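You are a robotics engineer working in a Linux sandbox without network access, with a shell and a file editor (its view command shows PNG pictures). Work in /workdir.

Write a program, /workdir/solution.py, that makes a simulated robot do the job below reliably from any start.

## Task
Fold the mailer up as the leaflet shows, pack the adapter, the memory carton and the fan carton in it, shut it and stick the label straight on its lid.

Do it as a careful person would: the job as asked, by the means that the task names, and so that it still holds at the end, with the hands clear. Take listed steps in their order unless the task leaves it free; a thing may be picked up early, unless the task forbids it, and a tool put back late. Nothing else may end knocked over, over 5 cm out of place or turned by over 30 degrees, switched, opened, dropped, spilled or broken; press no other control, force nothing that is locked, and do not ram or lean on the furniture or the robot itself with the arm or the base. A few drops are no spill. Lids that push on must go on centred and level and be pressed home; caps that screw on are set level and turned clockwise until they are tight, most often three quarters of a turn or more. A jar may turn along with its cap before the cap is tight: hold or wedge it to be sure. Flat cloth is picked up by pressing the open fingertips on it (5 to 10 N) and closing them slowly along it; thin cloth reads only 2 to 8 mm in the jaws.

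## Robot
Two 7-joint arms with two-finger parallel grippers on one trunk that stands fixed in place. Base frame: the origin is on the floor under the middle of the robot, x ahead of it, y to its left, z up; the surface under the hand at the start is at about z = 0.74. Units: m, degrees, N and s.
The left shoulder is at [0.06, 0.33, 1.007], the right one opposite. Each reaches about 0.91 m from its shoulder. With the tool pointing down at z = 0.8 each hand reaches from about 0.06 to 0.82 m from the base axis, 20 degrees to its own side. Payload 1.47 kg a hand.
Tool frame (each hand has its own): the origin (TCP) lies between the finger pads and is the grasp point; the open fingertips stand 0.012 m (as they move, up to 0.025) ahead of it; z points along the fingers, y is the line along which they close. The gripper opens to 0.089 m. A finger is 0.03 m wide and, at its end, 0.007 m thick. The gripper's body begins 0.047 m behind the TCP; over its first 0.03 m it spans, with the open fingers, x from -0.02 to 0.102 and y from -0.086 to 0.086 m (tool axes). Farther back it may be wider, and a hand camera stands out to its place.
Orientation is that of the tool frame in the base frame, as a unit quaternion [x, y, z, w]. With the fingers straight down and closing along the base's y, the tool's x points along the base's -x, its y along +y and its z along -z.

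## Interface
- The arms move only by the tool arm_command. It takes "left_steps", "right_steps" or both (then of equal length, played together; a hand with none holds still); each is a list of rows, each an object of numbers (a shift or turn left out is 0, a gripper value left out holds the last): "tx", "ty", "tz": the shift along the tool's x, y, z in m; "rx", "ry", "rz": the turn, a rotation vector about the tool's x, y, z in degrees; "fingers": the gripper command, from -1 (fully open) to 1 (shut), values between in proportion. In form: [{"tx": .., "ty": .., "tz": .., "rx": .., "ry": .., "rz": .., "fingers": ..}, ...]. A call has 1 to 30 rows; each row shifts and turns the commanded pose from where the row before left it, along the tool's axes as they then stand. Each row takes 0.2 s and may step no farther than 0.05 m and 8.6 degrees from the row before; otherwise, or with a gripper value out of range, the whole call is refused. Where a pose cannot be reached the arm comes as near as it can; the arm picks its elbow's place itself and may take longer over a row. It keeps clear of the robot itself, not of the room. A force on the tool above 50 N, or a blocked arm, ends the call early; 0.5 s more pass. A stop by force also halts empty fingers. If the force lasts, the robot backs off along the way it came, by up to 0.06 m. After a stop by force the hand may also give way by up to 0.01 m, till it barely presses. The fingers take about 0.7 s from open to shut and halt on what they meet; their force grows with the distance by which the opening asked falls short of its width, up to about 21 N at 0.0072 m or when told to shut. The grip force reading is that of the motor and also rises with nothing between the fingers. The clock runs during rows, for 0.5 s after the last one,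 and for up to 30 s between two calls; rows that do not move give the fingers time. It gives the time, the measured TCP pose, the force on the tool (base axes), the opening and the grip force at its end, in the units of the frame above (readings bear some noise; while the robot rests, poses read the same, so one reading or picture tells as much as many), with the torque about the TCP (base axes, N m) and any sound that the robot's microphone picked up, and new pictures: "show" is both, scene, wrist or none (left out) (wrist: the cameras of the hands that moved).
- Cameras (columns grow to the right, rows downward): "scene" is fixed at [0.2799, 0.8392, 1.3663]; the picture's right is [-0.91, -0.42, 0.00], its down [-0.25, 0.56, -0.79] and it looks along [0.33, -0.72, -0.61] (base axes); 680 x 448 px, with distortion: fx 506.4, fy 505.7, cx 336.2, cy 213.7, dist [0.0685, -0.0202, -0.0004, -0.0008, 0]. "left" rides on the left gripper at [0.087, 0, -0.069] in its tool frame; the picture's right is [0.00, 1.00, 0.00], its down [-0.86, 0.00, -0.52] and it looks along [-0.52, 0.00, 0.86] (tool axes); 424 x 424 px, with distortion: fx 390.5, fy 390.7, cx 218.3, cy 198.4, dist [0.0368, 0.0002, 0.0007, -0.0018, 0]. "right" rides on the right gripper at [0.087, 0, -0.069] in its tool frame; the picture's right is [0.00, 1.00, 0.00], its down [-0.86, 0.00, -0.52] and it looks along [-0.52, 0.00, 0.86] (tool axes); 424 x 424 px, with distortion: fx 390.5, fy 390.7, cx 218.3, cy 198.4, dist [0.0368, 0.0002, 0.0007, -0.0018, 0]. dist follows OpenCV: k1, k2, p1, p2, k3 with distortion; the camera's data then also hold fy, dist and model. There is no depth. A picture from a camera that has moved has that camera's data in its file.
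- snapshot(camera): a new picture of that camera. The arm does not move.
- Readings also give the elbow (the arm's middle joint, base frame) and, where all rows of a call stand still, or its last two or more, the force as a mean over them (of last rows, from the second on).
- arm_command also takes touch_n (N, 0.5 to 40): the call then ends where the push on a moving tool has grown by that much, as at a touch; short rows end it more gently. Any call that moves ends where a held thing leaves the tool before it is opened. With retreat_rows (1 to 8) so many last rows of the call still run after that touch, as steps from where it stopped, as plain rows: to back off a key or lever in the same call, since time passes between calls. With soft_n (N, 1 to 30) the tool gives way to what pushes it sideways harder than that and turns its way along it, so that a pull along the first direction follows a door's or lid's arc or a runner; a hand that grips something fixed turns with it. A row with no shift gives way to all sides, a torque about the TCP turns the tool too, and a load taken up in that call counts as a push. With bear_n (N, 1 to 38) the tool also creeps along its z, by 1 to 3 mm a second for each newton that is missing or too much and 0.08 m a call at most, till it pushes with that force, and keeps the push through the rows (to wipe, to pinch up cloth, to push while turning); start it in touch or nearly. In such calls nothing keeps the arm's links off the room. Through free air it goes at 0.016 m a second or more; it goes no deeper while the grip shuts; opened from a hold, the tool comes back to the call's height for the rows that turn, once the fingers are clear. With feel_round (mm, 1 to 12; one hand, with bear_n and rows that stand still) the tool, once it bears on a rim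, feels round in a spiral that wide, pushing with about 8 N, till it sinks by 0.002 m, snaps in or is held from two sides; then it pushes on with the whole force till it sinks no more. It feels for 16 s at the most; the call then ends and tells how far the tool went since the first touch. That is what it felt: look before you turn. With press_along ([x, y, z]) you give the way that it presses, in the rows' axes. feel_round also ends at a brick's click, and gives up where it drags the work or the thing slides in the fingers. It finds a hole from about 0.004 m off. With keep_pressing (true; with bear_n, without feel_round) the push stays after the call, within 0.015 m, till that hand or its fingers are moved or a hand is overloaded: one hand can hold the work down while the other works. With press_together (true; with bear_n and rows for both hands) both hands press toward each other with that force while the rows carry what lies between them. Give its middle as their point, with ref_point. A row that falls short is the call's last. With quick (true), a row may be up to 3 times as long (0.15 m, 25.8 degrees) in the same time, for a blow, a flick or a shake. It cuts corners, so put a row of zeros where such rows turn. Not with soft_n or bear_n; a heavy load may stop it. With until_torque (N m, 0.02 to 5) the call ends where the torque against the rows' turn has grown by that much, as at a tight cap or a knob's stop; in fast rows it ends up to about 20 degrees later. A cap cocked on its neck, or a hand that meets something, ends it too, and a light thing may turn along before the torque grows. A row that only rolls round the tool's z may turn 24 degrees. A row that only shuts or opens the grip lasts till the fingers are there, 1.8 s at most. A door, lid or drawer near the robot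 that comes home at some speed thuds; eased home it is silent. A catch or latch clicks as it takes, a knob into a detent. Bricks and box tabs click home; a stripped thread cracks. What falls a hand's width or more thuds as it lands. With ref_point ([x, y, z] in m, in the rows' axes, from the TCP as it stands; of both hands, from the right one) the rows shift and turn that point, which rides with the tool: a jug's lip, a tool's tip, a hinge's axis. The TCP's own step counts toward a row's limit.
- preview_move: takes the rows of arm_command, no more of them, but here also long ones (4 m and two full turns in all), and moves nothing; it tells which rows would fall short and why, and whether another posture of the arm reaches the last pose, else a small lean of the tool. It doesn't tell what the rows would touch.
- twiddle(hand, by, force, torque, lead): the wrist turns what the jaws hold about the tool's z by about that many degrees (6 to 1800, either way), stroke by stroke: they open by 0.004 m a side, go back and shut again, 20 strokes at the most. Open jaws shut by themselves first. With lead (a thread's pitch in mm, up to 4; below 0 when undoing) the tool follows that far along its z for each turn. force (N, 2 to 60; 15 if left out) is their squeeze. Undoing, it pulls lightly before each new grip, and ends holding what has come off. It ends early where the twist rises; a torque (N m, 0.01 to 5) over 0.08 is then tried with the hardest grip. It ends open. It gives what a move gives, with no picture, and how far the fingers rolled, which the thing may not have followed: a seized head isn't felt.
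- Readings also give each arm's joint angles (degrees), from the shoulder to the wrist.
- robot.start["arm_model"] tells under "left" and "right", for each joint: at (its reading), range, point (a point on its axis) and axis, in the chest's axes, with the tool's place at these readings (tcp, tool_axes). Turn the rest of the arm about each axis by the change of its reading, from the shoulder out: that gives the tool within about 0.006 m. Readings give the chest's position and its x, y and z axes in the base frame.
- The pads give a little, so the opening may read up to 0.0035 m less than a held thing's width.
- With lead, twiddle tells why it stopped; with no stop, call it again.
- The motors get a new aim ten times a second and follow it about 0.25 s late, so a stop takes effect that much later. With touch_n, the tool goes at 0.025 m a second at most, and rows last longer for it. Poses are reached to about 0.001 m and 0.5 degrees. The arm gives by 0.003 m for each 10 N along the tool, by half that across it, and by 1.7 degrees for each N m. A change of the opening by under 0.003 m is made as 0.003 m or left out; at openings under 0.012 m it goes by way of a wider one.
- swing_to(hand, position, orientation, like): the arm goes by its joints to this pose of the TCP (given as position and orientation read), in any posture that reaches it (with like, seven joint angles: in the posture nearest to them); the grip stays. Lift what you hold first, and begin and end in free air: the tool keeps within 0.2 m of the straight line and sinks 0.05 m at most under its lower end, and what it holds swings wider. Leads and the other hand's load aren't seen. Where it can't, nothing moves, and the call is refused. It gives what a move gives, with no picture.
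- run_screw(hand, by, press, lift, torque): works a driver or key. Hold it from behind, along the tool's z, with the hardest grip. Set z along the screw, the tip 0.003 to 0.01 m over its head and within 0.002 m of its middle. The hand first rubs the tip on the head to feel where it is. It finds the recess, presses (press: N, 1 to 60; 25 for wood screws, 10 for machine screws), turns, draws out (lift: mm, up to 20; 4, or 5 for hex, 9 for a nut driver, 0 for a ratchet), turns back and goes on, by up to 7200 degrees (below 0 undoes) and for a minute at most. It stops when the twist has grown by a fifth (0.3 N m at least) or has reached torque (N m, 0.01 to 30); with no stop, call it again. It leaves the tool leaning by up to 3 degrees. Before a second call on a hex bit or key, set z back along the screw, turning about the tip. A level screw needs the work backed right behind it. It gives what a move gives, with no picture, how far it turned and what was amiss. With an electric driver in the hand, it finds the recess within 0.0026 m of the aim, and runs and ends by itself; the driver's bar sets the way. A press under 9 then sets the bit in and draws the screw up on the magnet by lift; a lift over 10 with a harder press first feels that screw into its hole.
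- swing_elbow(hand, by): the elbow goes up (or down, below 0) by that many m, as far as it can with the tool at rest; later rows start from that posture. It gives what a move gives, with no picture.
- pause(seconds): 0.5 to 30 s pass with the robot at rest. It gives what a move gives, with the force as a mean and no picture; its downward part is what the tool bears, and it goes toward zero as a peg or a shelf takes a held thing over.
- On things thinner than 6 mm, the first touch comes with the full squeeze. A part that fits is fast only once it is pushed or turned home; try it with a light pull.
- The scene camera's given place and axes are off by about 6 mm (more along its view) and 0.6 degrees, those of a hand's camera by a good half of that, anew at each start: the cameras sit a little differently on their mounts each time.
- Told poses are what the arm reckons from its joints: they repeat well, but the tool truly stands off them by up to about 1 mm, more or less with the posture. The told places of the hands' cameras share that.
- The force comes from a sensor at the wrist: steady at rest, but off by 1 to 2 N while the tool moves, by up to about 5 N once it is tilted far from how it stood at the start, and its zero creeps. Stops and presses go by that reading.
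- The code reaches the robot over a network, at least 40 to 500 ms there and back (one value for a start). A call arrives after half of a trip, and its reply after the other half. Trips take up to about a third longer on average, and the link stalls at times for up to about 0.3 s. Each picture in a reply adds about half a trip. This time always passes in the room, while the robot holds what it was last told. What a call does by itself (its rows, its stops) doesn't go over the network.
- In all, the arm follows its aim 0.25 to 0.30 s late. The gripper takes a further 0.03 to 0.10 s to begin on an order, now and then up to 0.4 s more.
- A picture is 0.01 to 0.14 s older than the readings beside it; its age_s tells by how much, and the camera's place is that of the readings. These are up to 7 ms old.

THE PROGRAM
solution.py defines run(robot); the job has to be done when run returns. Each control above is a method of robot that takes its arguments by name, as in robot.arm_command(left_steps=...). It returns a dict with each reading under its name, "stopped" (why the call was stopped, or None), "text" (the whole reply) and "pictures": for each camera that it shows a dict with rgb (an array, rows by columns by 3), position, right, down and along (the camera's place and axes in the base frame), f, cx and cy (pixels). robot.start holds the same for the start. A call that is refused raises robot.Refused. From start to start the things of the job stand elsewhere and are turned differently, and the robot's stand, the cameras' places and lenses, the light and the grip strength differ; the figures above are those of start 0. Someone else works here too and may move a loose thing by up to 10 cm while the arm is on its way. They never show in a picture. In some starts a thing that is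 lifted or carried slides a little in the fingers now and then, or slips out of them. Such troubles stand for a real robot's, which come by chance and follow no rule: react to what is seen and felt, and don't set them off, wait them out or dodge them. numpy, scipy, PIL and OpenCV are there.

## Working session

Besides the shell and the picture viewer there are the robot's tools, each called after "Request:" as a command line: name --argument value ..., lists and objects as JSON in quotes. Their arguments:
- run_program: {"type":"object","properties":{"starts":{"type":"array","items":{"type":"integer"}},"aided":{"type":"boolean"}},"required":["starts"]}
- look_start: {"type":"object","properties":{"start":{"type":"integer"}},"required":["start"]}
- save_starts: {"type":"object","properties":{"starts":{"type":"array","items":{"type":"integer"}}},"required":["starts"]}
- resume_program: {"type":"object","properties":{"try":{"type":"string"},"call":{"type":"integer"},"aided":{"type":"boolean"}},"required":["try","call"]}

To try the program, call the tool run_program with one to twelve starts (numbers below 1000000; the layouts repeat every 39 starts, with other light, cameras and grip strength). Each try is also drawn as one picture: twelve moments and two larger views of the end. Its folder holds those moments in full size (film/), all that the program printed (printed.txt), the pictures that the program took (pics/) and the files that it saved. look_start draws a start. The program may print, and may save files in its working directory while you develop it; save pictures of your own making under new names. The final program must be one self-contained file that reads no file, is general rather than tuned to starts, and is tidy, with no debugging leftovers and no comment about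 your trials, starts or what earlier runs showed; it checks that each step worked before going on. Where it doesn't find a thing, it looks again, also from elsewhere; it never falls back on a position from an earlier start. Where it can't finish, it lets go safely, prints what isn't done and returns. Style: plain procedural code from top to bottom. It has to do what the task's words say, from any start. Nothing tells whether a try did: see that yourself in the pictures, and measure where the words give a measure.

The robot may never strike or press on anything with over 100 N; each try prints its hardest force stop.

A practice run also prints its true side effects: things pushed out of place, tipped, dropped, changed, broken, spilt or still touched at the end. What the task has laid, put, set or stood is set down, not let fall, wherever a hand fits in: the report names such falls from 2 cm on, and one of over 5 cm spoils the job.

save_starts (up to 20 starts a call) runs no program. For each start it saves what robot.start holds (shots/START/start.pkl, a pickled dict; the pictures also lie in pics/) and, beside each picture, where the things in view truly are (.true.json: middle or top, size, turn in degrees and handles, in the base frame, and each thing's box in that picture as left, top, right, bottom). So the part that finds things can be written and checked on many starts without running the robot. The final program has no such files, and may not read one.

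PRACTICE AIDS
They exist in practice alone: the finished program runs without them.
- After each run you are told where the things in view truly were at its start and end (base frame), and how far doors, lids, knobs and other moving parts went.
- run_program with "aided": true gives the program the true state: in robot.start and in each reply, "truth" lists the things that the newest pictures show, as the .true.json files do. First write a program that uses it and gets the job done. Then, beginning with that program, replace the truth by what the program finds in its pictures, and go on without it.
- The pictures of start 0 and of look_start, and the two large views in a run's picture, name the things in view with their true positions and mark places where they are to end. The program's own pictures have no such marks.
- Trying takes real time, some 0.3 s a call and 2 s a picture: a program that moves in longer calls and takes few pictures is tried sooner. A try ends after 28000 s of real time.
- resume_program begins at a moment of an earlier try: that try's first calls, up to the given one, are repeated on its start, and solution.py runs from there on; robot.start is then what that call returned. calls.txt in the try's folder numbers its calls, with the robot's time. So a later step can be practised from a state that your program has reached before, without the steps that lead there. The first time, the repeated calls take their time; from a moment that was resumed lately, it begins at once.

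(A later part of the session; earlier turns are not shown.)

Request:
run_program --starts '[39,40,41,43,44,45,46,47,48,49,50,51]' --aided true

```text
start 39: the program ran to its end; ended at 87 s after 48 calls; force stops 0; side effects: post label is still touched; picture: runs/070_start39/film.png
truly, at the start (base frame, m): mailer middle [0.518, 0.094, 0.741], turned -49.0 degrees; adapter middle [0.559, 0.488, 0.758], turned 87.0 degrees; mailer inside top [0.521, 0.097, 0.743], turned -49.0 degrees; memory carton middle [0.635, 0.484, 0.754], turned 87.0 degrees; fan carton middle [0.716, 0.48, 0.755], turned 87.0 degrees; label middle [0.659, -0.167, 0.815], turned -99.0 degrees; mailer right front ear middle [0.527, -0.052, 0.741], turned to -0.0 degrees (shut 90.0, open 0.0); mailer right outer wall middle [0.6, 0.0, 0.741], turned to -0.0 degrees (shut 90.0, open 0.0); mailer right wall top middle [0.623, -0.026, 0.741], turned to 0.0 degrees (shut 90.0, open 0.0); mailer front wall middle [0.45, 0.035, 0.741], turned to 0.0 degrees (shut 90.0, open 0.0); mailer right inner wall middle [0.646, -0.052, 0.741], turned to 0.0 degrees (shut 90.0, open 0.0); mailer right back ear middle [0.662, 0.065, 0.741], turned to 0.0 degrees (shut 90.0, open 0.0); label feeder middle [0.696, -0.173, 0.777], turned -99.0 degrees; mailer back wall middle [0.587, 0.154, 0.741], turned to -0.0 degrees (shut 90.0, open 0.0); grey work tray middle [0.641, 0.484, 0.744], turned 87.0 degrees; mailer left front ear middle [0.375, 0.123, 0.741], turned to -0.0 degrees (shut 90.0, open 0.0)
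truly, at the end (base frame, m): mailer middle [0.518, 0.094, 0.741], turned -49.0 degrees; adapter middle [0.559, 0.488, 0.758], turned 87.0 degrees; memory carton middle [0.635, 0.484, 0.754], turned 87.0 degrees; fan carton middle [0.716, 0.48, 0.755], turned 87.0 degrees; label middle [0.649, -0.166, 0.92], turned -93.0 degrees; label feeder middle [0.695, -0.173, 0.777], turned -99.0 degrees; mailer right inner wall middle [0.646, -0.052, 0.741], turned to 0.0 degrees (shut 90.0, open 0.0); mailer right front ear middle [0.527, -0.052, 0.741], turned to -0.0 degrees (shut 90.0, open 0.0); mailer right wall top middle [0.623, -0.026, 0.741], turned to 0.0 degrees (shut 90.0, open 0.0); mailer right outer wall middle [0.6, 0.0, 0.741], turned to -0.0 degrees (shut 90.0, open 0.0); black plug middle [0.651, -0.405, 0.745], turned 7.0 degrees; green plug middle [0.604, -0.408, 0.744], turned 7.0 degrees; mailer right back ear middle [0.662, 0.065, 0.741], turned to 0.0 degrees (shut 90.0, open 0.0); mailer front wall middle [0.45, 0.035, 0.741], turned to 0.0 degrees (shut 90.0, open 0.0); mailer back wall middle [0.587, 0.154, 0.741], turned to -0.0 degrees (shut 90.0, open 0.0); mailer right lid wing middle [0.723, 0.133, 0.741], turned to 0.0 degrees (shut 90.0, open 0.0)
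truly, parts that move: mailer right front ear turns from 90 (shut) to 0 (open) degrees: -0 at the start, -0 to -0 on the way, -0 at the end; mailer right outer wall turns from 90 (shut) to 0 (open) degrees: -0 at the start, -0 to -0 on the way, -0 at the end; mailer right wall top turns from 90 (shut) to 0 (open) degrees: 0 at the start, 0 to 0 on the way, 0 at the end; mailer front wall turns from 90 (shut) to 0 (open) degrees: 0 at the start, 0 to 0 on the way, 0 at the end; mailer right inner wall turns from 90 (shut) to 0 (open) degrees: 0 at the start, 0 to 0 on the way, 0 at the end; mailer right back ear turns from 90 (shut) to 0 (open) degrees: 0 at the start, 0 to 0 on the way, 0 at the end; mailer back wall turns from 90 (shut) to 0 (open) degrees: -0 at the start, -0 to -0 on the way, -0 at the end; mailer left front ear turns from 90 (shut) to 0 (open) degrees: -0 at the start, -0 to -0 on the way, -0 at the end

start 40: the program ran to its end; ended at 80 s after 48 calls; force stops 0; side effects: post label is still touched; picture: runs/070_start40/film.png
truly, at the start (base frame, m): mailer middle [0.487, -0.04, 0.741], turned -63.0 degrees; adapter middle [0.724, 0.233, 0.758], turned -99.0 degrees; mailer inside top [0.491, -0.038, 0.743], turned -63.0 degrees; memory carton middle [0.649, 0.245, 0.754], turned -99.0 degrees; fan carton middle [0.569, 0.258, 0.755], turned -99.0 degrees; label middle [0.58, -0.322, 0.815], turned -108.0 degrees; mailer right front ear middle [0.46, -0.184, 0.741], turned to -0.0 degrees (shut 90.0, open 0.0); mailer front wall middle [0.407, -0.081, 0.741], turned to 0.0 degrees (shut 90.0, open 0.0); mailer right outer wall middle [0.544, -0.151, 0.741], turned to -0.0 degrees (shut 90.0, open 0.0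); mailer left inner wall middle [0.399, 0.133, 0.741], turned to 0.0 degrees (shut 90.0, open 0.0); mailer right wall top middle [0.56, -0.183, 0.741], turned to 0.0 degrees (shut 90.0, open 0.0); mailer left wall top middle [0.414, 0.102, 0.741], turned to 0.0 degrees (shut 90.0, open 0.0); mailer left outer wall middle [0.43, 0.071, 0.741], turned to -0.0 degrees (shut 90.0, open 0.0); mailer left back ear middle [0.514, 0.104, 0.741], turned to 0.0 degrees (shut 90.0, open 0.0); mailer right inner wall middle [0.575, -0.213, 0.741], turned to 0.0 degrees (shut 90.0, open 0.0); mailer right back ear middle [0.619, -0.103, 0.741], turned to 0.0 degrees (shut 90.0, open 0.0)
truly, at the end (base frame, m): adapter middle [0.724, 0.233, 0.758], turned -99.0 degrees; memory carton middle [0.649, 0.245, 0.754], turned -99.0 degrees; fan carton middle [0.569, 0.258, 0.755], turned -99.0 degrees; label middle [0.571, -0.318, 0.92], turned -115.0 degrees; label feeder middle [0.615, -0.334, 0.777], turned -108.0 degrees; mailer right back ear middle [0.619, -0.103, 0.741], turned to 0.0 degrees (shut 90.0, open 0.0); mailer right lid wing middle [0.695, -0.052, 0.741], turned to 0.0 degrees (shut 90.0, open 0.0); mailer back wall middle [0.568, 0.001, 0.741], turned to -0.0 degrees (shut 90.0, open 0.0); black plug middle [0.517, -0.597, 0.745], turned -9.0 degrees; mailer lid middle [0.647, 0.041, 0.741], turned to -0.0 degrees (shut 90.0, open 0.0); mailer left front ear middle [0.355, 0.023, 0.741], turned to -0.0 degrees (shut 90.0, open 0.0); mailer left outer wall middle [0.43, 0.071, 0.741], turned to -0.0 degrees (shut 90.0, open 0.0); mailer leaflet middle [0.924, -0.11, 0.873], turned -95.0 degrees; mailer left back ear middle [0.514, 0.104, 0.741], turned to 0.0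 degrees (shut 90.0, open 0.0); mailer tuck flap middle [0.723, 0.08, 0.741], turned to -0.0 degrees (shut 90.0, open 0.0); mailer left wall top middle [0.414, 0.102, 0.741], turned to 0.0 degrees (shut 90.0, open 0.0)
truly, parts that move: mailer right front ear turns from 90 (shut) to 0 (open) degrees: -0 at the start, -0 to -0 on the way, -0 at the end; mailer front wall turns from 90 (shut) to 0 (open) degrees: 0 at the start, 0 to 0 on the way, 0 at the end; mailer right outer wall turns from 90 (shut) to 0 (open) degrees: -0 at the start, -0 to -0 on the way, -0 at the end; mailer left inner wall turns from 90 (shut) to 0 (open) degrees: 0 at the start, 0 to 0 on the way, 0 at the end; mailer right wall top turns from 90 (shut) to 0 (open) degrees: 0 at the start, 0 to 0 on the way, 0 at the end; mailer left wall top turns from 90 (shut) to 0 (open) degrees: 0 at the start, 0 to 0 on the way, 0 at the end; mailer left outer wall turns from 90 (shut) to 0 (open) degrees: -0 at the start, -0 to -0 on the way, -0 at the end; mailer left back ear turns from 90 (shut) to 0 (open) degrees: 0 at the start, 0 to 0 on the way, 0 at the end

start 41: the program ran to its end; ended at 75 s after 46 calls; force stops 0; side effects: post label is still touched; picture: runs/070_start41/film.png
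truly, at the start (base frame, m): mailer middle [0.5, -0.113, 0.741], turned -121.0 degrees; adapter middle [0.725, 0.214, 0.758], turned 1.0 degrees; mailer inside top [0.503, -0.115, 0.743], turned -121.0 degrees; memory carton middle [0.726, 0.138, 0.754], turned 1.0 degrees; fan carton middle [0.728, 0.057, 0.755], turned 1.0 degrees; label middle [0.513, -0.477, 0.815], turned -120.0 degrees; mailer right outer wall middle [0.436, -0.22, 0.741], turned to -0.0 degrees (shut 90.0, open 0.0); mailer right front ear middle [0.364, -0.166, 0.741], turned to -0.0 degrees (shut 90.0, open 0.0); mailer right wall top middle [0.418, -0.25, 0.741], turned to 0.0 degrees (shut 90.0, open 0.0); mailer right inner wall middle [0.4, -0.279, 0.741], turned to 0.0 degrees (shut 90.0, open 0.0); mailer front wall middle [0.423, -0.066, 0.741], turned to 0.0 degrees (shut 90.0, open 0.0); mailer right back ear middle [0.517, -0.258, 0.741], turned to 0.0 degrees (shut 90.0, open 0.0); mailer back wall middle [0.578, -0.159, 0.741], turned to -0.0 degrees (shut 90.0, open 0.0); mailer right lid wing middle [0.6, -0.296, 0.741], turned to 0.0 degrees (shut 90.0, open 0.0); mailer left front ear middle [0.483, 0.033, 0.741], turned to -0.0 degrees (shut 90.0, open 0.0); mailer left outer wall middle [0.564, -0.006, 0.741], turned to -0.0 degrees (shut 90.0, open 0.0)
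truly, at the end (base frame, m): mailer middle [0.5, -0.113, 0.741], turned -121.0 degrees; adapter middle [0.725, 0.214, 0.758], turned 1.0 degrees; mailer inside top [0.503, -0.115, 0.743], turned -121.0 degrees; memory carton middle [0.726, 0.138, 0.754], turned 1.0 degrees; fan carton middle [0.728, 0.057, 0.755], turned 1.0 degrees; label middle [0.512, -0.479, 0.824], turned -120.0 degrees; label feeder middle [0.545, -0.496, 0.777], turned -120.0 degrees; mailer right back ear middle [0.517, -0.258, 0.741], turned to 0.0 degrees (shut 90.0, open 0.0); mailer right inner wall middle [0.4, -0.279, 0.741], turned to 0.0 degrees (shut 90.0, open 0.0); mailer right lid wing middle [0.6, -0.296, 0.741], turned to 0.0 degrees (shut 90.0, open 0.0); mailer right wall top middle [0.418, -0.25, 0.741], turned to 0.0 degrees (shut 90.0, open 0.0); mailer right outer wall middle [0.436, -0.22, 0.741], turned to -0.0 degrees (shut 90.0, open 0.0); yellow plug middle [0.432, -0.669, 0.746], turned -10.0 degrees; mailer lid middle [0.654, -0.205, 0.741], turned to -0.0 degrees (shut 90.0, open 0.0); mailer back wall middle [0.578, -0.159, 0.741], turned to -0.0 degrees (shut 90.0, open 0.0); green plug middle [0.478, -0.677, 0.744], turned -10.0 degrees
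truly, parts that move: mailer right outer wall turns from 90 (shut) to 0 (open) degrees: -0 at the start, -0 to -0 on the way, -0 at the end; mailer right front ear turns from 90 (shut) to 0 (open) degrees: -0 at the start, -0 to -0 on the way, -0 at the end; mailer right wall top turns from 90 (shut) to 0 (open) degrees: 0 at the start, 0 to 0 on the way, 0 at the end; mailer right inner wall turns from 90 (shut) to 0 (open) degrees: 0 at the start, 0 to 0 on the way, 0 at the end; mailer front wall turns from 90 (shut) to 0 (open) degrees: 0 at the start, 0 to 0 on the way, 0 at the end; mailer right back ear turns from 90 (shut) to 0 (open) degrees: 0 at the start, 0 to 0 on the way, 0 at the end; mailer back wall turns from 90 (shut) to 0 (open) degrees: -0 at the start, -0 to -0 on the way, -0 at the end; mailer right lid wing turns from 90 (shut) to 0 (open) degrees: 0 at the start, 0 to 0 on the way, 0 at the end

start 43: the program ran to its end; ended at 97 s after 46 calls; force stops 0; side effects: post label is still touched; picture: runs/070_start43/film.png
truly, at the start (base frame, m): mailer middle [0.44, 0.252, 0.741], turned -107.0 degrees; adapter middle [0.477, 0.554, 0.758], turned -69.0 degrees; mailer inside top [0.443, 0.25, 0.743], turned -107.0 degrees; memory carton middle [0.406, 0.528, 0.754], turned -69.0 degrees; fan carton middle [0.33, 0.499, 0.755], turned -69.0 degrees; label middle [0.504, -0.14, 0.815], turned -74.0 degrees; mailer right inner wall middle [0.383, 0.066, 0.741], turned to 0.0 degrees (shut 90.0, open 0.0); mailer right back ear middle [0.491, 0.114, 0.741], turned to 0.0 degrees (shut 90.0, open 0.0); mailer right wall top middle [0.393, 0.099, 0.741], turned to 0.0 degrees (shut 90.0, open 0.0); label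 feeder middle [0.54, -0.13, 0.777], turned -74.0 degrees; mailer right outer wall middle [0.403, 0.132, 0.741], turned to -0.0 degrees (shut 90.0, open 0.0); mailer right lid wing middle [0.581, 0.098, 0.741], turned to 0.0 degrees (shut 90.0, open 0.0); mailer right front ear middle [0.32, 0.167, 0.741], turned to -0.0 degrees (shut 90.0, open 0.0); mailer back wall middle [0.526, 0.225, 0.741], turned to -0.0 degrees (shut 90.0, open 0.0); mailer lid middle [0.611, 0.199, 0.741], turned to -0.0 degrees (shut 90.0, open 0.0); grey work tray middle [0.4, 0.526, 0.744], turned -69.0 degrees
truly, at the end (base frame, m): mailer middle [0.44, 0.252, 0.741], turned -107.0 degrees; adapter middle [0.477, 0.554, 0.758], turned -69.0 degrees; mailer inside top [0.443, 0.25, 0.743], turned -107.0 degrees; memory carton middle [0.406, 0.528, 0.754], turned -69.0 degrees; fan carton middle [0.33, 0.499, 0.755], turned -69.0 degrees; label middle [0.503, -0.139, 0.824], turned -74.0 degrees; label feeder middle [0.54, -0.13, 0.777], turned -74.0 degrees; mailer right back ear middle [0.491, 0.114, 0.741], turned to 0.0 degrees (shut 90.0, open 0.0); mailer right outer wall middle [0.403, 0.132, 0.741], turned to -0.0 degrees (shut 90.0, open 0.0); mailer right lid wing middle [0.581, 0.098, 0.741], turned to 0.0 degrees (shut 90.0, open 0.0); red plug middle [0.483, -0.375, 0.745], turned 10.0 degrees; yellow plug middle [0.529, -0.364, 0.746], turned 10.0 degrees; blue plug middle [0.437, -0.384, 0.744], turned 10.0 degrees; green plug middle [0.575, -0.355, 0.744], turned 10.0 degrees; black plug middle [0.621, -0.349, 0.745], turned 10.0 degrees; mailer back wall middle [0.526, 0.225, 0.741], turned to -0.0 degrees (shut 90.0, open 0.0)
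truly, parts that move: mailer right inner wall turns from 90 (shut) to 0 (open) degrees: 0 at the start, 0 to 0 on the way, 0 at the end; mailer right back ear turns from 90 (shut) to 0 (open) degrees: 0 at the start, 0 to 0 on the way, 0 at the end; mailer right wall top turns from 90 (shut) to 0 (open) degrees: 0 at the start, 0 to 0 on the way, 0 at the end; mailer right outer wall turns from 90 (shut) to 0 (open) degrees: -0 at the start, -0 to -0 on the way, -0 at the end; mailer right lid wing turns from 90 (shut) to 0 (open) degrees: 0 at the start, 0 to 0 on the way, 0 at the end; mailer right front ear turns from 90 (shut) to 0 (open) degrees: -0 at the start, -0 to -0 on the way, -0 at the end; mailer back wall turns from 90 (shut) to 0 (open) degrees: -0 at the start, -0 to -0 on the way, -0 at the end; mailer lid turns from 90 (shut) to 0 (open) degrees: -0 at the start, -0 to -0 on the way, -0 at the end

start 44: the program ran to its end; ended at 82 s after 48 calls; force stops 0; side effects: post label is still touched; picture: runs/070_start44/film.png
truly, at the start (base frame, m): mailer middle [0.549, 0.051, 0.741], turned -118.0 degrees; adapter middle [0.714, 0.374, 0.758], turned -82.0 degrees; mailer inside top [0.553, 0.049, 0.743], turned -118.0 degrees; memory carton middle [0.638, 0.364, 0.754], turned -82.0 degrees; fan carton middle [0.558, 0.353, 0.755], turned -82.0 degrees; label middle [0.666, -0.316, 0.815], turned -84.0 degrees; mailer right wall top middle [0.474, -0.09, 0.741], turned to 0.0 degrees (shut 90.0, open 0.0); mailer right inner wall middle [0.458, -0.121, 0.741], turned to 0.0 degrees (shut 90.0, open 0.0); mailer right outer wall middle [0.491, -0.059, 0.741], turned to -0.0 degrees (shut 90.0, open 0.0);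 mailer right front ear middle [0.416, -0.01, 0.741], turned to -0.0 degrees (shut 90.0, open 0.0); mailer right back ear middle [0.574, -0.094, 0.741], turned to 0.0 degrees (shut 90.0, open 0.0); mailer front wall middle [0.47, 0.093, 0.741], turned to 0.0 degrees (shut 90.0, open 0.0); mailer back wall middle [0.63, 0.008, 0.741], turned to -0.0 degrees (shut 90.0, open 0.0); mailer right lid wing middle [0.659, -0.127, 0.741], turned to 0.0 degrees (shut 90.0, open 0.0); mailer left front ear middle [0.525, 0.195, 0.741], turned to -0.0 degrees (shut 90.0, open 0.0); mailer lid middle [0.708, -0.033, 0.741], turned to -0.0 degrees (shut 90.0, open 0.0)
truly, at the end (base frame, m): mailer middle [0.549, 0.051, 0.741], turned -118.0 degrees; adapter middle [0.714, 0.374, 0.758], turned -82.0 degrees; memory carton middle [0.638, 0.364, 0.754], turned -82.0 degrees; fan carton middle [0.558, 0.353, 0.755], turned -82.0 degrees; label middle [0.657, -0.316, 0.921], turned -90.0 degrees; label feeder middle [0.703, -0.312, 0.777], turned -84.0 degrees; mailer right lid wing middle [0.659, -0.127, 0.741], turned to 0.0 degrees (shut 90.0, open 0.0); mailer right back ear middle [0.574, -0.094, 0.741], turned to 0.0 degrees (shut 90.0, open 0.0); mailer right inner wall middle [0.458, -0.121, 0.741], turned to 0.0 degrees (shut 90.0, open 0.0); mailer right wall top middle [0.474, -0.09, 0.741], turned to 0.0 degrees (shut 90.0, open 0.0); mailer right outer wall middle [0.491, -0.059, 0.741], turned to -0.0 degrees (shut 90.0, open 0.0); black plug middle [0.623, -0.536, 0.745], turned 0.0 degrees; mailer lid middle [0.708, -0.033, 0.741], turned to -0.0 degrees (shut 90.0, open 0.0); mailer tuck flap middle [0.783, -0.073, 0.741], turned to -0.0 degrees (shut 90.0,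 open 0.0); mailer back wall middle [0.63, 0.008, 0.741], turned to -0.0 degrees (shut 90.0, open 0.0); blue plug middle [0.435, -0.535, 0.744], turned 0.0 degrees
truly, parts that move: mailer right wall top turns from 90 (shut) to 0 (open) degrees: 0 at the start, 0 to 0 on the way, 0 at the end; mailer right inner wall turns from 90 (shut) to 0 (open) degrees: 0 at the start, 0 to 0 on the way, 0 at the end; mailer right outer wall turns from 90 (shut) to 0 (open) degrees: -0 at the start, -0 to -0 on the way, -0 at the end; mailer right front ear turns from 90 (shut) to 0 (open) degrees: -0 at the start, -0 to -0 on the way, -0 at the end; mailer right back ear turns from 90 (shut) to 0 (open) degrees: 0 at the start, 0 to 0 on the way, 0 at the end; mailer front wall turns from 90 (shut) to 0 (open) degrees: 0 at the start, 0 to 0 on the way, 0 at the end; mailer back wall turns from 90 (shut) to 0 (open) degrees: -0 at the start, -0 to -0 on the way, -0 at the end; mailer right lid wing turns from 90 (shut) to 0 (open) degrees: 0 at the start, 0 to 0 on the way, 0 at the end

start 45: the program ran to its end; ended at 81 s after 48 calls; force stops 0; side effects: post label is still touched; picture: runs/070_start45/film.png
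truly, at the start (base frame, m): mailer middle [0.421, 0.153, 0.741], turned -80.0 degrees; adapter middle [0.408, 0.443, 0.758], turned 98.0 degrees; mailer inside top [0.425, 0.154, 0.743], turned -80.0 degrees; memory carton middle [0.483, 0.454, 0.754], turned 98.0 degrees; fan carton middle [0.564, 0.465, 0.755], turned 98.0 degrees; label middle [0.695, -0.173, 0.815], turned -103.0 degrees; mailer right outer wall middle [0.442, 0.03, 0.741], turned to -0.0 degrees (shut 90.0, open 0.0); mailer right wall top middle [0.448, -0.005, 0.741], turned to 0.0 degrees (shut 90.0, open 0.0); mailer right back ear middle [0.528, 0.054, 0.741], turned to 0.0 degrees (shut 90.0, open 0.0); mailer right inner wall middle [0.453, -0.038, 0.741], turned to 0.0 degrees (shut 90.0, open 0.0); mailer right front ear middle [0.352, 0.023, 0.741], turned to -0.0 degrees (shut 90.0, open 0.0); mailer back wall middle [0.51, 0.168, 0.741], turned to -0.0 degrees (shut 90.0, open 0.0); mailer right lid wing middle [0.616, 0.08, 0.741], turned to 0.0 degrees (shut 90.0, open 0.0); mailer front wall middle [0.332, 0.138, 0.741], turned to -0.0 degrees (shut 90.0, open 0.0); grey work tray middle [0.489, 0.454, 0.744], turned 98.0 degrees; mailer lid middle [0.597, 0.183, 0.741], turned to -0.0 degrees (shut 90.0, open 0.0)
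truly, at the end (base frame, m): mailer middle [0.421, 0.153, 0.741], turned -80.0 degrees; adapter middle [0.408, 0.443, 0.758], turned 98.0 degrees; memory carton middle [0.483, 0.454, 0.754], turned 98.0 degrees; fan carton middle [0.564, 0.465, 0.755], turned 98.0 degrees; label middle [0.682, -0.173, 0.918], turned -95.0 degrees; label feeder middle [0.731, -0.182, 0.777], turned -103.0 degrees; black plug middle [0.688, -0.398, 0.745], turned 10.0 degrees; green plug middle [0.641, -0.404, 0.744], turned 10.0 degrees; mailer right inner wall middle [0.453, -0.038, 0.741], turned to 0.0 degrees (shut 90.0, open 0.0); mailer right wall top middle [0.448, -0.005, 0.741], turned to 0.0 degrees (shut 90.0, open 0.0); mailer right back ear middle [0.528, 0.054, 0.741], turned to 0.0 degrees (shut 90.0, open 0.0); mailer right outer wall middle [0.442, 0.03, 0.741], turned to -0.0 degrees (shut 90.0, open 0.0); grey work tray middle [0.489, 0.454, 0.744], turned 98.0 degrees; mailer right front ear middle [0.352, 0.023, 0.741], turned to -0.0 degrees (shut 90.0, open 0.0); mailer lid middle [0.597, 0.183, 0.741], turned to -0.0 degrees (shut 90.0, open 0.0)
truly, parts that move: mailer right outer wall turns from 90 (shut) to 0 (open) degrees: -0 at the start, -0 to -0 on the way, -0 at the end; mailer right wall top turns from 90 (shut) to 0 (open) degrees: 0 at the start, 0 to 0 on the way, 0 at the end; mailer right back ear turns from 90 (shut) to 0 (open) degrees: 0 at the start, 0 to 0 on the way, 0 at the end; mailer right inner wall turns from 90 (shut) to 0 (open) degrees: 0 at the start, 0 to 0 on the way, 0 at the end; mailer right front ear turns from 90 (shut) to 0 (open) degrees: -0 at the start, -0 to -0 on the way, -0 at the end; mailer back wall turns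 from 90 (shut) to 0 (open) degrees: -0 at the start, -0 to -0 on the way, -0 at the end; mailer right lid wing turns from 90 (shut) to 0 (open) degrees: 0 at the start, 0 to 0 on the way, 0 at the end; mailer front wall turns from 90 (shut) to 0 (open) degrees: -0 at the start, -0 to -0 on the way, -0 at the end

start 46: the program ran to its end; ended at 79 s after 48 calls; force stops 0; side effects: post label is still touched; picture: runs/070_start46/film.png
truly, at the start (base frame, m): mailer middle [0.584, 0.012, 0.741], turned -89.0 degrees; adapter middle [0.697, 0.35, 0.758], turned 105.0 degrees; mailer inside top [0.588, 0.013, 0.743], turned -89.0 degrees; memory carton middle [0.77, 0.37, 0.754], turned 105.0 degrees; fan carton middle [0.848, 0.391, 0.755], turned 105.0 degrees; label middle [0.737, -0.265, 0.815], turned -72.0 degrees; mailer right front ear middle [0.496, -0.105, 0.741], turned to -0.0 degrees (shut 90.0, open 0.0); mailer front wall middle [0.493, 0.011, 0.741], turned to -0.0 degrees (shut 90.0, open 0.0); mailer right outer wall middle [0.585, -0.113, 0.741], turned to -0.0 degrees (shut 90.0, open 0.0); mailer right wall top middle [0.585, -0.147, 0.741], turned to 0.0 degrees (shut 90.0, open 0.0); mailer right inner wall middle [0.586, -0.182, 0.741], turned to 0.0 degrees (shut 90.0, open 0.0); mailer right back ear middle [0.674, -0.103, 0.741], turned to 0.0 degrees (shut 90.0, open 0.0); mailer left front ear middle [0.493, 0.128, 0.741], turned to -0.0 degrees (shut 90.0, open 0.0); mailer back wall middle [0.674, 0.013, 0.741], turned to -0.0 degrees (shut 90.0, open 0.0); mailer left outer wall middle [0.582, 0.137, 0.741], turned to -0.0 degrees (shut 90.0, open 0.0); mailer left wall top middle [0.582, 0.172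, 0.741], turned to 0.0 degrees (shut 90.0, open 0.0)
truly, at the end (base frame, m): mailer middle [0.584, 0.012, 0.741], turned -89.0 degrees; adapter middle [0.697, 0.35, 0.758], turned 105.0 degrees; mailer inside top [0.588, 0.013, 0.743], turned -89.0 degrees; memory carton middle [0.77, 0.37, 0.754], turned 105.0 degrees; fan carton middle [0.848, 0.391, 0.755], turned 105.0 degrees; label middle [0.725, -0.269, 0.92], turned -80.0 degrees; label feeder middle [0.772, -0.254, 0.777], turned -72.0 degrees; mailer right inner wall middle [0.586, -0.182, 0.741], turned to 0.0 degrees (shut 90.0, open 0.0); mailer right wall top middle [0.585, -0.147, 0.741], turned to 0.0 degrees (shut 90.0, open 0.0); mailer right back ear middle [0.674, -0.103, 0.741], turned to 0.0 degrees (shut 90.0, open 0.0); mailer right outer wall middle [0.585, -0.113, 0.741], turned to -0.0 degrees (shut 90.0, open 0.0); mailer right lid wing middle [0.765, -0.091, 0.741], turned to 0.0 degrees (shut 90.0, open 0.0); mailer right front ear middle [0.496, -0.105, 0.741], turned to -0.0 degrees (shut 90.0, open 0.0); mailer back wall middle [0.674, 0.013, 0.741], turned to -0.0 degrees (shut 90.0, open 0.0); green plug middle [0.666, -0.505, 0.744], turned 0.0 degrees; mailer lid middle [0.763, 0.015, 0.741], turned to -0.0 degrees (shut 90.0, open 0.0)
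truly, parts that move: mailer right front ear turns from 90 (shut) to 0 (open) degrees: -0 at the start, -0 to -0 on the way, -0 at the end; mailer front wall turns from 90 (shut) to 0 (open) degrees: -0 at the start, -0 to -0 on the way, -0 at the end; mailer right outer wall turns from 90 (shut) to 0 (open) degrees: -0 at the start, -0 to -0 on the way, -0 at the end; mailer right wall top turns from 90 (shut) to 0 (open) degrees: 0 at the start, 0 to 0 on the way, 0 at the end; mailer right inner wall turns from 90 (shut) to 0 (open) degrees: 0 at the start, 0 to 0 on the way, 0 at the end; mailer right back ear turns from 90 (shut) to 0 (open) degrees: 0 at the start, 0 to 0 on the way, 0 at the end; mailer left front ear turns from 90 (shut) to 0 (open) degrees: -0 at the start, -0 to -0 on the way, -0 at the end; mailer back wall turns from 90 (shut) to 0 (open) degrees: -0 at the start, -0 to -0 on the way, -0 at the end

start 47: the program ran to its end; ended at 78 s after 48 calls; force stops 0; side effects: post label is still touched; picture: runs/070_start47/film.png
truly, at the start (base frame, m): mailer middle [0.554, 0.133, 0.741], turned -71.0 degrees; adapter middle [0.607, 0.432, 0.758], turned -88.0 degrees; mailer inside top [0.558, 0.134, 0.743], turned -71.0 degrees; memory carton middle [0.531, 0.429, 0.754], turned -88.0 degrees; fan carton middle [0.45, 0.425, 0.755], turned -88.0 degrees; label middle [0.732, -0.088, 0.815], turned -85.0 degrees; mailer right front ear middle [0.507, -0.005, 0.741], turned to -0.0 degrees (shut 90.0, open 0.0); mailer front wall middle [0.469, 0.105, 0.741], turned to 0.0 degrees (shut 90.0, open 0.0); mailer right outer wall middle [0.594, 0.015, 0.741], turned to -0.0 degrees (shut 90.0, open 0.0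); mailer right wall top middle [0.605, -0.018, 0.741], turned to 0.0 degrees (shut 90.0, open 0.0); mailer right inner wall middle [0.616, -0.051, 0.741], turned to 0.0 degrees (shut 90.0, open 0.0); mailer left front ear middle [0.433, 0.215, 0.741], turned to -0.0 degrees (shut 90.0, open 0.0); mailer right back ear middle [0.676, 0.051, 0.741], turned to 0.0 degrees (shut 90.0, open 0.0); grey work tray middle [0.525, 0.428, 0.744], turned -88.0 degrees; mailer back wall middle [0.64, 0.162, 0.741], turned to -0.0 degrees (shut 90.0, open 0.0); mailer left outer wall middle [0.515, 0.252, 0.741], turned to -0.0 degrees (shut 90.0, open 0.0)
truly, at the end (base frame, m): mailer middle [0.554, 0.133, 0.741], turned -71.0 degrees; adapter middle [0.607, 0.432, 0.758], turned -88.0 degrees; memory carton middle [0.531, 0.429, 0.754], turned -88.0 degrees; fan carton middle [0.45, 0.425, 0.755], turned -88.0 degrees; label middle [0.722, -0.09, 0.919], turned -78.0 degrees; label feeder middle [0.769, -0.084, 0.777], turned -85.0 degrees; mailer right outer wall middle [0.594, 0.015, 0.741], turned to -0.0 degrees (shut 90.0, open 0.0); mailer right lid wing middle [0.759, 0.09, 0.741], turned to 0.0 degrees (shut 90.0, open 0.0); mailer back wall middle [0.64, 0.162, 0.741], turned to -0.0 degrees (shut 90.0, open 0.0); mailer front wall middle [0.469, 0.105, 0.741], turned to 0.0 degrees (shut 90.0, open 0.0); mailer lid middle [0.724, 0.19, 0.741], turned to -0.0 degrees (shut 90.0, open 0.0); grey work tray middle [0.525, 0.428, 0.744], turned -88.0 degrees; mailer tuck flap middle [0.805, 0.217, 0.741], turned to -0.0 degrees (shut 90.0, open 0.0); mailer left inner wall middle [0.493, 0.317, 0.741], turned to 0.0 degrees (shut 90.0, open 0.0); mailer left wall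 top middle [0.504, 0.285, 0.741], turned to 0.0 degrees (shut 90.0, open 0.0)
truly, parts that move: mailer right front ear turns from 90 (shut) to 0 (open) degrees: -0 at the start, -0 to -0 on the way, -0 at the end; mailer front wall turns from 90 (shut) to 0 (open) degrees: 0 at the start, 0 to 0 on the way, 0 at the end; mailer right outer wall turns from 90 (shut) to 0 (open) degrees: -0 at the start, -0 to -0 on the way, -0 at the end; mailer right wall top turns from 90 (shut) to 0 (open) degrees: 0 at the start, 0 to 0 on the way, 0 at the end; mailer right inner wall turns from 90 (shut) to 0 (open) degrees: 0 at the start, 0 to 0 on the way, 0 at the end; mailer left front ear turns from 90 (shut) to 0 (open) degrees: -0 at the start, -0 to -0 on the way, -0 at the end; mailer right back ear turns from 90 (shut) to 0 (open) degrees: 0 at the start, 0 to 0 on the way, 0 at the end; mailer back wall turns from 90 (shut) to 0 (open) degrees: -0 at the start, -0 to -0 on the way, -0 at the end

start 48: the program ran to its end; ended at 77 s after 48 calls; force stops 0; side effects: post label is still touched; picture: runs/070_start48/film.png
truly, at the start (base frame, m): mailer middle [0.559, 0.122, 0.741], turned -82.0 degrees; adapter middle [0.472, 0.404, 0.758], turned 93.0 degrees; mailer inside top [0.563, 0.123, 0.743], turned -82.0 degrees; memory carton middle [0.548, 0.408, 0.754], turned 93.0 degrees; fan carton middle [0.629, 0.411, 0.755], turned 93.0 degrees; label middle [0.691, -0.186, 0.815], turned -126.0 degrees; mailer right front ear middle [0.488, -0.006, 0.741], turned to -0.0 degrees (shut 90.0, open 0.0); mailer right outer wall middle [0.577, -0.002, 0.741], turned to -0.0 degrees (shut 90.0, open 0.0); mailer right wall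 top middle [0.582, -0.036, 0.741], turned to 0.0 degrees (shut 90.0, open 0.0); mailer right inner wall middle [0.587, -0.07, 0.741], turned to 0.0 degrees (shut 90.0, open 0.0); mailer front wall middle [0.47, 0.109, 0.741], turned to 0.0 degrees (shut 90.0, open 0.0); mailer right back ear middle [0.664, 0.02, 0.741], turned to 0.0 degrees (shut 90.0, open 0.0); grey work tray middle [0.554, 0.408, 0.744], turned 93.0 degrees; mailer left inner wall middle [0.532, 0.314, 0.741], turned to 0.0 degrees (shut 90.0, open 0.0); mailer back wall middle [0.649, 0.135, 0.741], turned to -0.0 degrees (shut 90.0, open 0.0); mailer left wall top middle [0.537, 0.28, 0.741], turned to 0.0 degrees (shut 90.0, open 0.0)
truly, at the end (base frame, m): mailer middle [0.559, 0.122, 0.741], turned -82.0 degrees; adapter middle [0.472, 0.404, 0.758], turned 93.0 degrees; mailer inside top [0.563, 0.123, 0.743], turned -82.0 degrees; memory carton middle [0.548, 0.408, 0.754], turned 93.0 degrees; fan carton middle [0.629, 0.411, 0.755], turned 93.0 degrees; label middle [0.68, -0.181, 0.92], turned -118.0 degrees; label feeder middle [0.721, -0.207, 0.777], turned -125.0 degrees; mailer right inner wall middle [0.587, -0.07, 0.741], turned to 0.0 degrees (shut 90.0, open 0.0); mailer right wall top middle [0.582, -0.036, 0.741], turned to 0.0 degrees (shut 90.0, open 0.0); mailer right outer wall middle [0.577, -0.002, 0.741], turned to -0.0 degrees (shut 90.0, open 0.0); mailer right back ear middle [0.664, 0.02, 0.741], turned to 0.0 degrees (shut 90.0, open 0.0); mailer right front ear middle [0.488, -0.006, 0.741], turned to -0.0 degrees (shut 90.0, open 0.0); mailer right lid wing middle [0.753, 0.043, 0.741], turned to 0.0 degrees (shut 90.0, open 0.0); mailer back wall middle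 [0.649, 0.135, 0.741], turned to -0.0 degrees (shut 90.0, open 0.0); mailer front wall middle [0.47, 0.109, 0.741], turned to 0.0 degrees (shut 90.0, open 0.0); grey work tray middle [0.554, 0.408, 0.744], turned 93.0 degrees
truly, parts that move: mailer right front ear turns from 90 (shut) to 0 (open) degrees: -0 at the start, -0 to -0 on the way, -0 at the end; mailer right outer wall turns from 90 (shut) to 0 (open) degrees: -0 at the start, -0 to -0 on the way, -0 at the end; mailer right wall top turns from 90 (shut) to 0 (open) degrees: 0 at the start, 0 to 0 on the way, 0 at the end; mailer right inner wall turns from 90 (shut) to 0 (open) degrees: 0 at the start, 0 to 0 on the way, 0 at the end; mailer front wall turns from 90 (shut) to 0 (open) degrees: 0 at the start, 0 to 0 on the way, 0 at the end; mailer right back ear turns from 90 (shut) to 0 (open) degrees: 0 at the start, 0 to 0 on the way, 0 at the end; mailer left inner wall turns from 90 (shut) to 0 (open) degrees: 0 at the start, 0 to 0 on the way, 0 at the end; mailer back wall turns from 90 (shut) to 0 (open) degrees: -0 at the start, -0 to -0 on the way, -0 at the end

start 49: the program ran to its end; ended at 77 s after 48 calls; force stops 0; side effects: post label is still touched; picture: runs/070_start49/film.png
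truly, at the start (base frame, m): mailer middle [0.546, -0.138, 0.741], turned -115.0 degrees; adapter middle [0.531, 0.211, 0.758], turned 90.0 degrees; mailer inside top [0.55, -0.14, 0.743], turned -115.0 degrees; memory carton middle [0.607, 0.21, 0.754], turned 90.0 degrees; fan carton middle [0.688, 0.21, 0.755], turned 90.0 degrees; label middle [0.613, -0.419, 0.815], turned -115.0 degrees; mailer right back ear middle [0.578, -0.281, 0.741], turned to 0.0 degrees (shut 90.0, open 0.0); mailer back wall middle [0.628, -0.176, 0.741], turned to -0.0 degrees (shut 90.0, open 0.0); mailer right lid wing middle [0.665, -0.31, 0.741], turned to 0.0 degrees (shut 90.0, open 0.0); mailer lid middle [0.709, -0.214, 0.741], turned to -0.0 degrees (shut 90.0, open 0.0); mailer right outer wall middle [0.494, -0.252, 0.741], turned to -0.0 degrees (shut 90.0, open 0.0); mailer right wall top middle [0.479, -0.283, 0.741], turned to 0.0 degrees (shut 90.0, open 0.0); label feeder middle [0.646, -0.435, 0.777], turned -115.0 degrees; mailer right inner wall middle [0.465, -0.315, 0.741], turned to 0.0 degrees (shut 90.0, open 0.0); mailer tuck flap middle [0.786, -0.249, 0.741], turned to -0.0 degrees (shut 90.0, open 0.0); mailer left back ear middle [0.676, -0.07, 0.741], turned to 0.0 degrees (shut 90.0, open 0.0)
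truly, at the end (base frame, m): mailer middle [0.546, -0.138, 0.741], turned -115.0 degrees; adapter middle [0.531, 0.211, 0.758], turned 90.0 degrees; mailer inside top [0.55, -0.14, 0.743], turned -115.0 degrees; memory carton middle [0.607, 0.21, 0.754], turned 90.0 degrees; fan carton middle [0.688, 0.21, 0.755], turned 90.0 degrees; label middle [0.604, -0.415, 0.919], turned -123.0 degrees; label feeder middle [0.646, -0.435, 0.777], turned -115.0 degrees; mailer right back ear middle [0.578, -0.281, 0.741], turned to 0.0 degrees (shut 90.0, open 0.0); mailer right lid wing middle [0.665, -0.31, 0.741], turned to 0.0 degrees (shut 90.0, open 0.0); mailer right inner wall middle [0.465, -0.315, 0.741], turned to 0.0 degrees (shut 90.0, open 0.0); mailer right wall top middle [0.479, -0.283, 0.741], turned to 0.0 degrees (shut 90.0, open 0.0); mailer right outer wall middle [0.494, -0.252, 0.741], turned to -0.0 degrees (shut 90.0, open 0.0); mailer back wall middle [0.628, -0.176, 0.741], turned to -0.0 degrees (shut 90.0, open 0.0); mailer lid middle [0.709, -0.214, 0.741], turned to -0.0 degrees (shut 90.0, open 0.0); mailer right front ear middle [0.416, -0.206, 0.741], turned to -0.0 degrees (shut 90.0, open 0.0); mailer tuck flap middle [0.786, -0.249, 0.741], turned to -0.0 degrees (shut 90.0, open 0.0)
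truly, parts that move: mailer right back ear turns from 90 (shut) to 0 (open) degrees: 0 at the start, 0 to 0 on the way, 0 at the end; mailer back wall turns from 90 (shut) to 0 (open) degrees: -0 at the start, -0 to -0 on the way, -0 at the end; mailer right lid wing turns from 90 (shut) to 0 (open) degrees: 0 at the start, 0 to 0 on the way, 0 at the end; mailer lid turns from 90 (shut) to 0 (open) degrees: -0 at the start, -0 to -0 on the way, -0 at the end; mailer right outer wall turns from 90 (shut) to 0 (open) degrees: -0 at the start, -0 to -0 on the way, -0 at the end; mailer right wall top turns from 90 (shut) to 0 (open) degrees: 0 at the start, 0 to 0 on the way, 0 at the end; mailer right inner wall turns from 90 (shut) to 0 (open) degrees: 0 at the start, 0 to 0 on the way, 0 at the end; mailer tuck flap turns from 90 (shut) to 0 (open) degrees: -0 at the start, -0 to -0 on the way, -0 at the end

start 50: the program ran to its end; ended at 84 s after 48 calls; force stops 0; side effects: post label is still touched; picture: runs/070_start50/film.png
truly, at the start (base frame, m): mailer middle [0.48, 0.011, 0.741], turned -96.0 degrees; adapter middle [0.737, 0.413, 0.758], turned -10.0 degrees; mailer inside top [0.484, 0.01, 0.743], turned -96.0 degrees; memory carton middle [0.724, 0.338, 0.754], turned -10.0 degrees; fan carton middle [0.71, 0.258, 0.755], turned -10.0 degrees; label middle [0.677, -0.213, 0.815], turned -123.0 degrees; mailer right outer wall middle [0.468, -0.114, 0.741], turned to -0.0 degrees (shut 90.0, open 0.0); mailer right front ear middle [0.38, -0.096, 0.741], turned to -0.0 degrees (shut 90.0, open 0.0); mailer right wall top middle [0.464, -0.148, 0.741], turned to 0.0 degrees (shut 90.0, open 0.0); mailer front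 wall middle [0.39, 0.02, 0.741], turned to -0.0 degrees (shut 90.0, open 0.0); mailer right back ear middle [0.557, -0.114, 0.741], turned to 0.0 degrees (shut 90.0, open 0.0); mailer right inner wall middle [0.461, -0.182, 0.741], turned to 0.0 degrees (shut 90.0, open 0.0); mailer back wall middle [0.57, 0.002, 0.741], turned to -0.0 degrees (shut 90.0, open 0.0); mailer right lid wing middle [0.649, -0.112, 0.741], turned to 0.0 degrees (shut 90.0, open 0.0); mailer left outer wall middle [0.493, 0.135, 0.741], turned to -0.0 degrees (shut 90.0, open 0.0); mailer left inner wall middle [0.5, 0.204, 0.741], turned to 0.0 degrees (shut 90.0, open 0.0)
truly, at the end (base frame, m): mailer middle [0.48, 0.011, 0.741], turned -96.0 degrees; adapter middle [0.737, 0.413, 0.758], turned -10.0 degrees; mailer inside top [0.484, 0.01, 0.743], turned -96.0 degrees; memory carton middle [0.724, 0.338, 0.754], turned -10.0 degrees; fan carton middle [0.71, 0.258, 0.755], turned -10.0 degrees; label middle [0.667, -0.209, 0.92], turned -117.0 degrees; label feeder middle [0.707, -0.233, 0.777], turned -123.0 degrees; mailer right lid wing middle [0.649, -0.112, 0.741], turned to 0.0 degrees (shut 90.0, open 0.0); mailer right back ear middle [0.557, -0.114, 0.741], turned to 0.0 degrees (shut 90.0, open 0.0); mailer right inner wall middle [0.461, -0.182, 0.741], turned to 0.0 degrees (shut 90.0, open 0.0); mailer right wall top middle [0.464, -0.148, 0.741], turned to 0.0 degrees (shut 90.0, open 0.0); mailer right outer wall middle [0.468, -0.114, 0.741], turned to -0.0 degrees (shut 90.0, open 0.0); mailer lid middle [0.659, -0.007, 0.741], turned to -0.0 degrees (shut 90.0, open 0.0); mailer back wall middle [0.57, 0.002, 0.741], turned to -0.0 degrees (shut 90.0, open 0.0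); mailer tuck flap middle [0.743, -0.016, 0.741], turned to -0.0 degrees (shut 90.0, open 0.0); mailer right front ear middle [0.38, -0.096, 0.741], turned to -0.0 degrees (shut 90.0, open 0.0)
truly, parts that move: mailer right outer wall turns from 90 (shut) to 0 (open) degrees: -0 at the start, -0 to -0 on the way, -0 at the end; mailer right front ear turns from 90 (shut) to 0 (open) degrees: -0 at the start, -0 to -0 on the way, -0 at the end; mailer right wall top turns from 90 (shut) to 0 (open) degrees: 0 at the start, 0 to 0 on the way, 0 at the end; mailer front wall turns from 90 (shut) to 0 (open) degrees: -0 at the start, -0 to -0 on the way, -0 at the end; mailer right back ear turns from 90 (shut) to 0 (open) degrees: 0 at the start, 0 to 0 on the way, 0 at the end; mailer right inner wall turns from 90 (shut) to 0 (open) degrees: 0 at the start, 0 to 0 on the way, 0 at the end; mailer back wall turns from 90 (shut) to 0 (open) degrees: -0 at the start, -0 to -0 on the way, -0 at the end; mailer right lid wing turns from 90 (shut) to 0 (open) degrees: 0 at the start, 0 to 0 on the way, 0 at the end

start 51: the program ran to its end; ended at 88 s after 48 calls; force stops 0; side effects: post label is still touched; picture: runs/070_start51/film.png
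truly, at the start (base frame, m): mailer middle [0.489, 0.167, 0.741], turned -54.0 degrees; adapter middle [0.631, 0.551, 0.758], turned -91.0 degrees; mailer inside top [0.492, 0.169, 0.743], turned -54.0 degrees; memory carton middle [0.555, 0.553, 0.754], turned -91.0 degrees; fan carton middle [0.474, 0.555, 0.755], turned -91.0 degrees; label middle [0.715, -0.039, 0.815], turned -93.0 degrees; mailer front wall middle [0.416, 0.114, 0.741], turned to 0.0 degrees (shut 90.0, open 0.0); grey work tray middle [0.549, 0.553, 0.744], turned -91.0 degrees; mailer left inner wall middle [0.374, 0.324, 0.741], turned to 0.0 degrees (shut 90.0, open 0.0); mailer right front ear middle [0.485, 0.021, 0.741], turned to -0.0 degrees (shut 90.0, open 0.0); mailer left back ear middle [0.492, 0.313, 0.741], turned to 0.0 degrees (shut 90.0, open 0.0); mailer left wall top middle [0.395, 0.296, 0.741], turned to 0.0 degrees (shut 90.0, open 0.0); mailer left lid wing middle [0.572, 0.358, 0.741], turned to 0.0 degrees (shut 90.0, open 0.0); mailer left front ear middle [0.348, 0.208, 0.741], turned to -0.0 degrees (shut 90.0, open 0.0); mailer left outer wall middle [0.415, 0.268, 0.741], turned to -0.0 degrees (shut 90.0, open 0.0); mailer right outer wall middle [0.562, 0.066, 0.741], turned to -0.0 degrees (shut 90.0, open 0.0)
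truly, at the end (base frame, m): mailer middle [0.489, 0.167, 0.741], turned -54.0 degrees; adapter middle [0.631, 0.551, 0.758], turned -91.0 degrees; mailer inside top [0.492, 0.169, 0.743], turned -54.0 degrees; memory carton middle [0.555, 0.553, 0.754], turned -91.0 degrees; fan carton middle [0.474, 0.555, 0.755], turned -91.0 degrees; label middle [0.705, -0.04, 0.921], turned -87.0 degrees; label feeder middle [0.752, -0.041, 0.777], turned -93.0 degrees; mailer right inner wall middle [0.603, 0.01, 0.741], turned to 0.0 degrees (shut 90.0, open 0.0); mailer right outer wall middle [0.562, 0.066, 0.741], turned to -0.0 degrees (shut 90.0, open 0.0); mailer right front ear middle [0.485, 0.021, 0.741], turned to -0.0 degrees (shut 90.0, open 0.0); mailer right back ear middle [0.629, 0.126, 0.741], turned to 0.0 degrees (shut 90.0, open 0.0); black plug middle [0.746, -0.31, 0.745], turned 14.0 degrees; green plug middle [0.699, -0.319, 0.744], turned 14.0 degrees; mailer right lid wing middle [0.696, 0.188, 0.741], turned to 0.0 degrees (shut 90.0, open 0.0); mailer back wall middle [0.562, 0.22, 0.741], turned to -0.0 degrees (shut 90.0, open 0.0); mailer lid middle [0.634, 0.273, 0.741], turned to -0.0 degrees (shut 90.0, open 0.0)
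truly, parts that move: mailer front wall turns from 90 (shut) to 0 (open) degrees: 0 at the start, 0 to 0 on the way, 0 at the end; mailer left inner wall turns from 90 (shut) to 0 (open) degrees: 0 at the start, 0 to 0 on the way, 0 at the end; mailer right front ear turns from 90 (shut) to 0 (open) degrees: -0 at the start, -0 to -0 on the way, -0 at the end; mailer left back ear turns from 90 (shut) to 0 (open) degrees: 0 at the start, 0 to 0 on the way, 0 at the end; mailer left wall top turns from 90 (shut) to 0 (open) degrees: 0 at the start, 0 to 0 on the way, 0 at the end; mailer left lid wing turns from 90 (shut) to 0 (open) degrees: 0 at the start, 0 to 0 on the way, 0 at the end; mailer left front ear turns from 90 (shut) to 0 (open) degrees: -0 at the start, -0 to -0 on the way, -0 at the end; mailer left outer wall turns from 90 (shut) to 0 (open) degrees: -0 at the start, -0 to -0 on the way, -0 at the end
```

```bash
cd /workdir; for d in runs/070*; do echo $d $(grep -v '#' $d/log.txt | grep -v '^peeled' | sed 's/\.0//g' | tr -s ' ' | cut -c1-110); done
```

```text
runs/070_start39 [(1.2, 1, 1, 0, -1), (1.2, 1, 1, 0, 1), (1.5, 1, -1, 0, -1), (1.5, 1, -1, 0, 1)] up [-0.2 0.1 -0.5] w0.4 [([1, -11, 179], 7, 42), ([0, 36, 37], 0, 0)]
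runs/070_start40 [(1, 1, -1, 0, -1), (1, 1, -1, 0, 1), (1.3, 1, 1, 0, -1), (1.3, 1, 1, 0, 1)] up [-0.1 -0. 0.4] w0.4 [([-1, -10, 179], -8, 43), ([1, 37, 37], 0, 0)]
runs/070_start41 [(1.2, 1, -1, 30, -1), (1.2, 1, -1, 30, 1), (1.4, 1, -1, 0, -1), (1.4, 1, -1, 0, 1)] r [-33. -37. 90.] F [-2.1 7. -2.8] w0.3
runs/070_start43 [(1.1, 1, -1, 30, -1), (1.1, 1, -1, 30, 1), (1.5, -1, -1, 30, -1), (1.5, -1, -1, 30, 1)] r [-32. -37. 85.] e [ 2. 0.9 -4.8] F [-0.4 3.8 -5.4] w2.2
runs/070_start44 [(1.3, 1, -1, 30, -1), (1.3, 1, -1, 30, 1), (1.5, 1, 1, 30, -1), (1.5, 1, 1, 30, 1)] up [ 2. 1. -1.1] w0.4 [([-1, -11, 180], -7, 43), ([-0, 37, 37], 0, 0)]
runs/070_start45 [(1.4, 1, 1, 0, -1), (1.4, 1, 1, 0, 1), (1.7, 1, -1, 0, -1), (1.7, 1, -1, 0, 1)] up [ 0.1 -0.1 -0.4] w0.4 [([3, -12, 178], 8, 41), ([1, 37, 37], 0, 0)]
runs/070_start46 [(1.6, 1, -1, 30, -1), (1.6, 1, -1, 30, 1), (2.1, 1, 1, 0, -1), (2.1, 1, 1, 0, 1)] up [-0.9 -1.7 -1.7] w0.4 [([0, -12, 180], -7, 41), ([0, 37, 37], 0, 0)]
runs/070_start47 [(2, 1, 1, 30, -1), (2, 1, 1, 30, 1), (2.1, 1, -1, 0, -1), (2.1, 1, -1, 0, 1)] up [-0.7 -1.7 -2.2] w0.5 [([1, -10, 179], 8, 43), ([-1, 37, 37], 0, 0)]
runs/070_start48 [(1.4, 1, 1, 30, -1), (1.4, 1, 1, 30, 1), (1.9, 1, 1, 0, -1), (1.9, 1, 1, 0, 1)] up [-0.4 -0.6 0.6] w0.4 [([2, -12, 180], 8, 42), ([-1, 37, 37], 1, 0)]
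runs/070_start49 [(1.1, 1, -1, 0, -1), (1.1, 1, -1, 0, 1), (1.1, 1, 1, 30, -1), (1.1, 1, 1, 30, 1)] up [ 0.2 -0. 0.2] w0.4 [([0, -10, 179], -8, 41), ([1, 37, 37], 0, 0)]
runs/070_start50 [(1.6, 1, 1, 0, -1), (1.6, 1, 1, 0, 1), (1.8, 1, 1, 30, -1), (1.8, 1, 1, 30, 1)] up [-0.1 0.4 -0.4] w0.3 [([3, -11, 179], 8, 43), ([0, 36, 37], 0, 0)]
runs/070_start51 [(1.8, 1, 1, 0, -1), (1.8, 1, 1, 0, 1), (2.1, -1, -1, 0, -1), (2.1, -1, -1, 0, 1)] up [-0.9 -0.4 -0.4] w0.3 [([2, -12, 179], 8, 44), ([0, 37, 37], 0, 0)]
```

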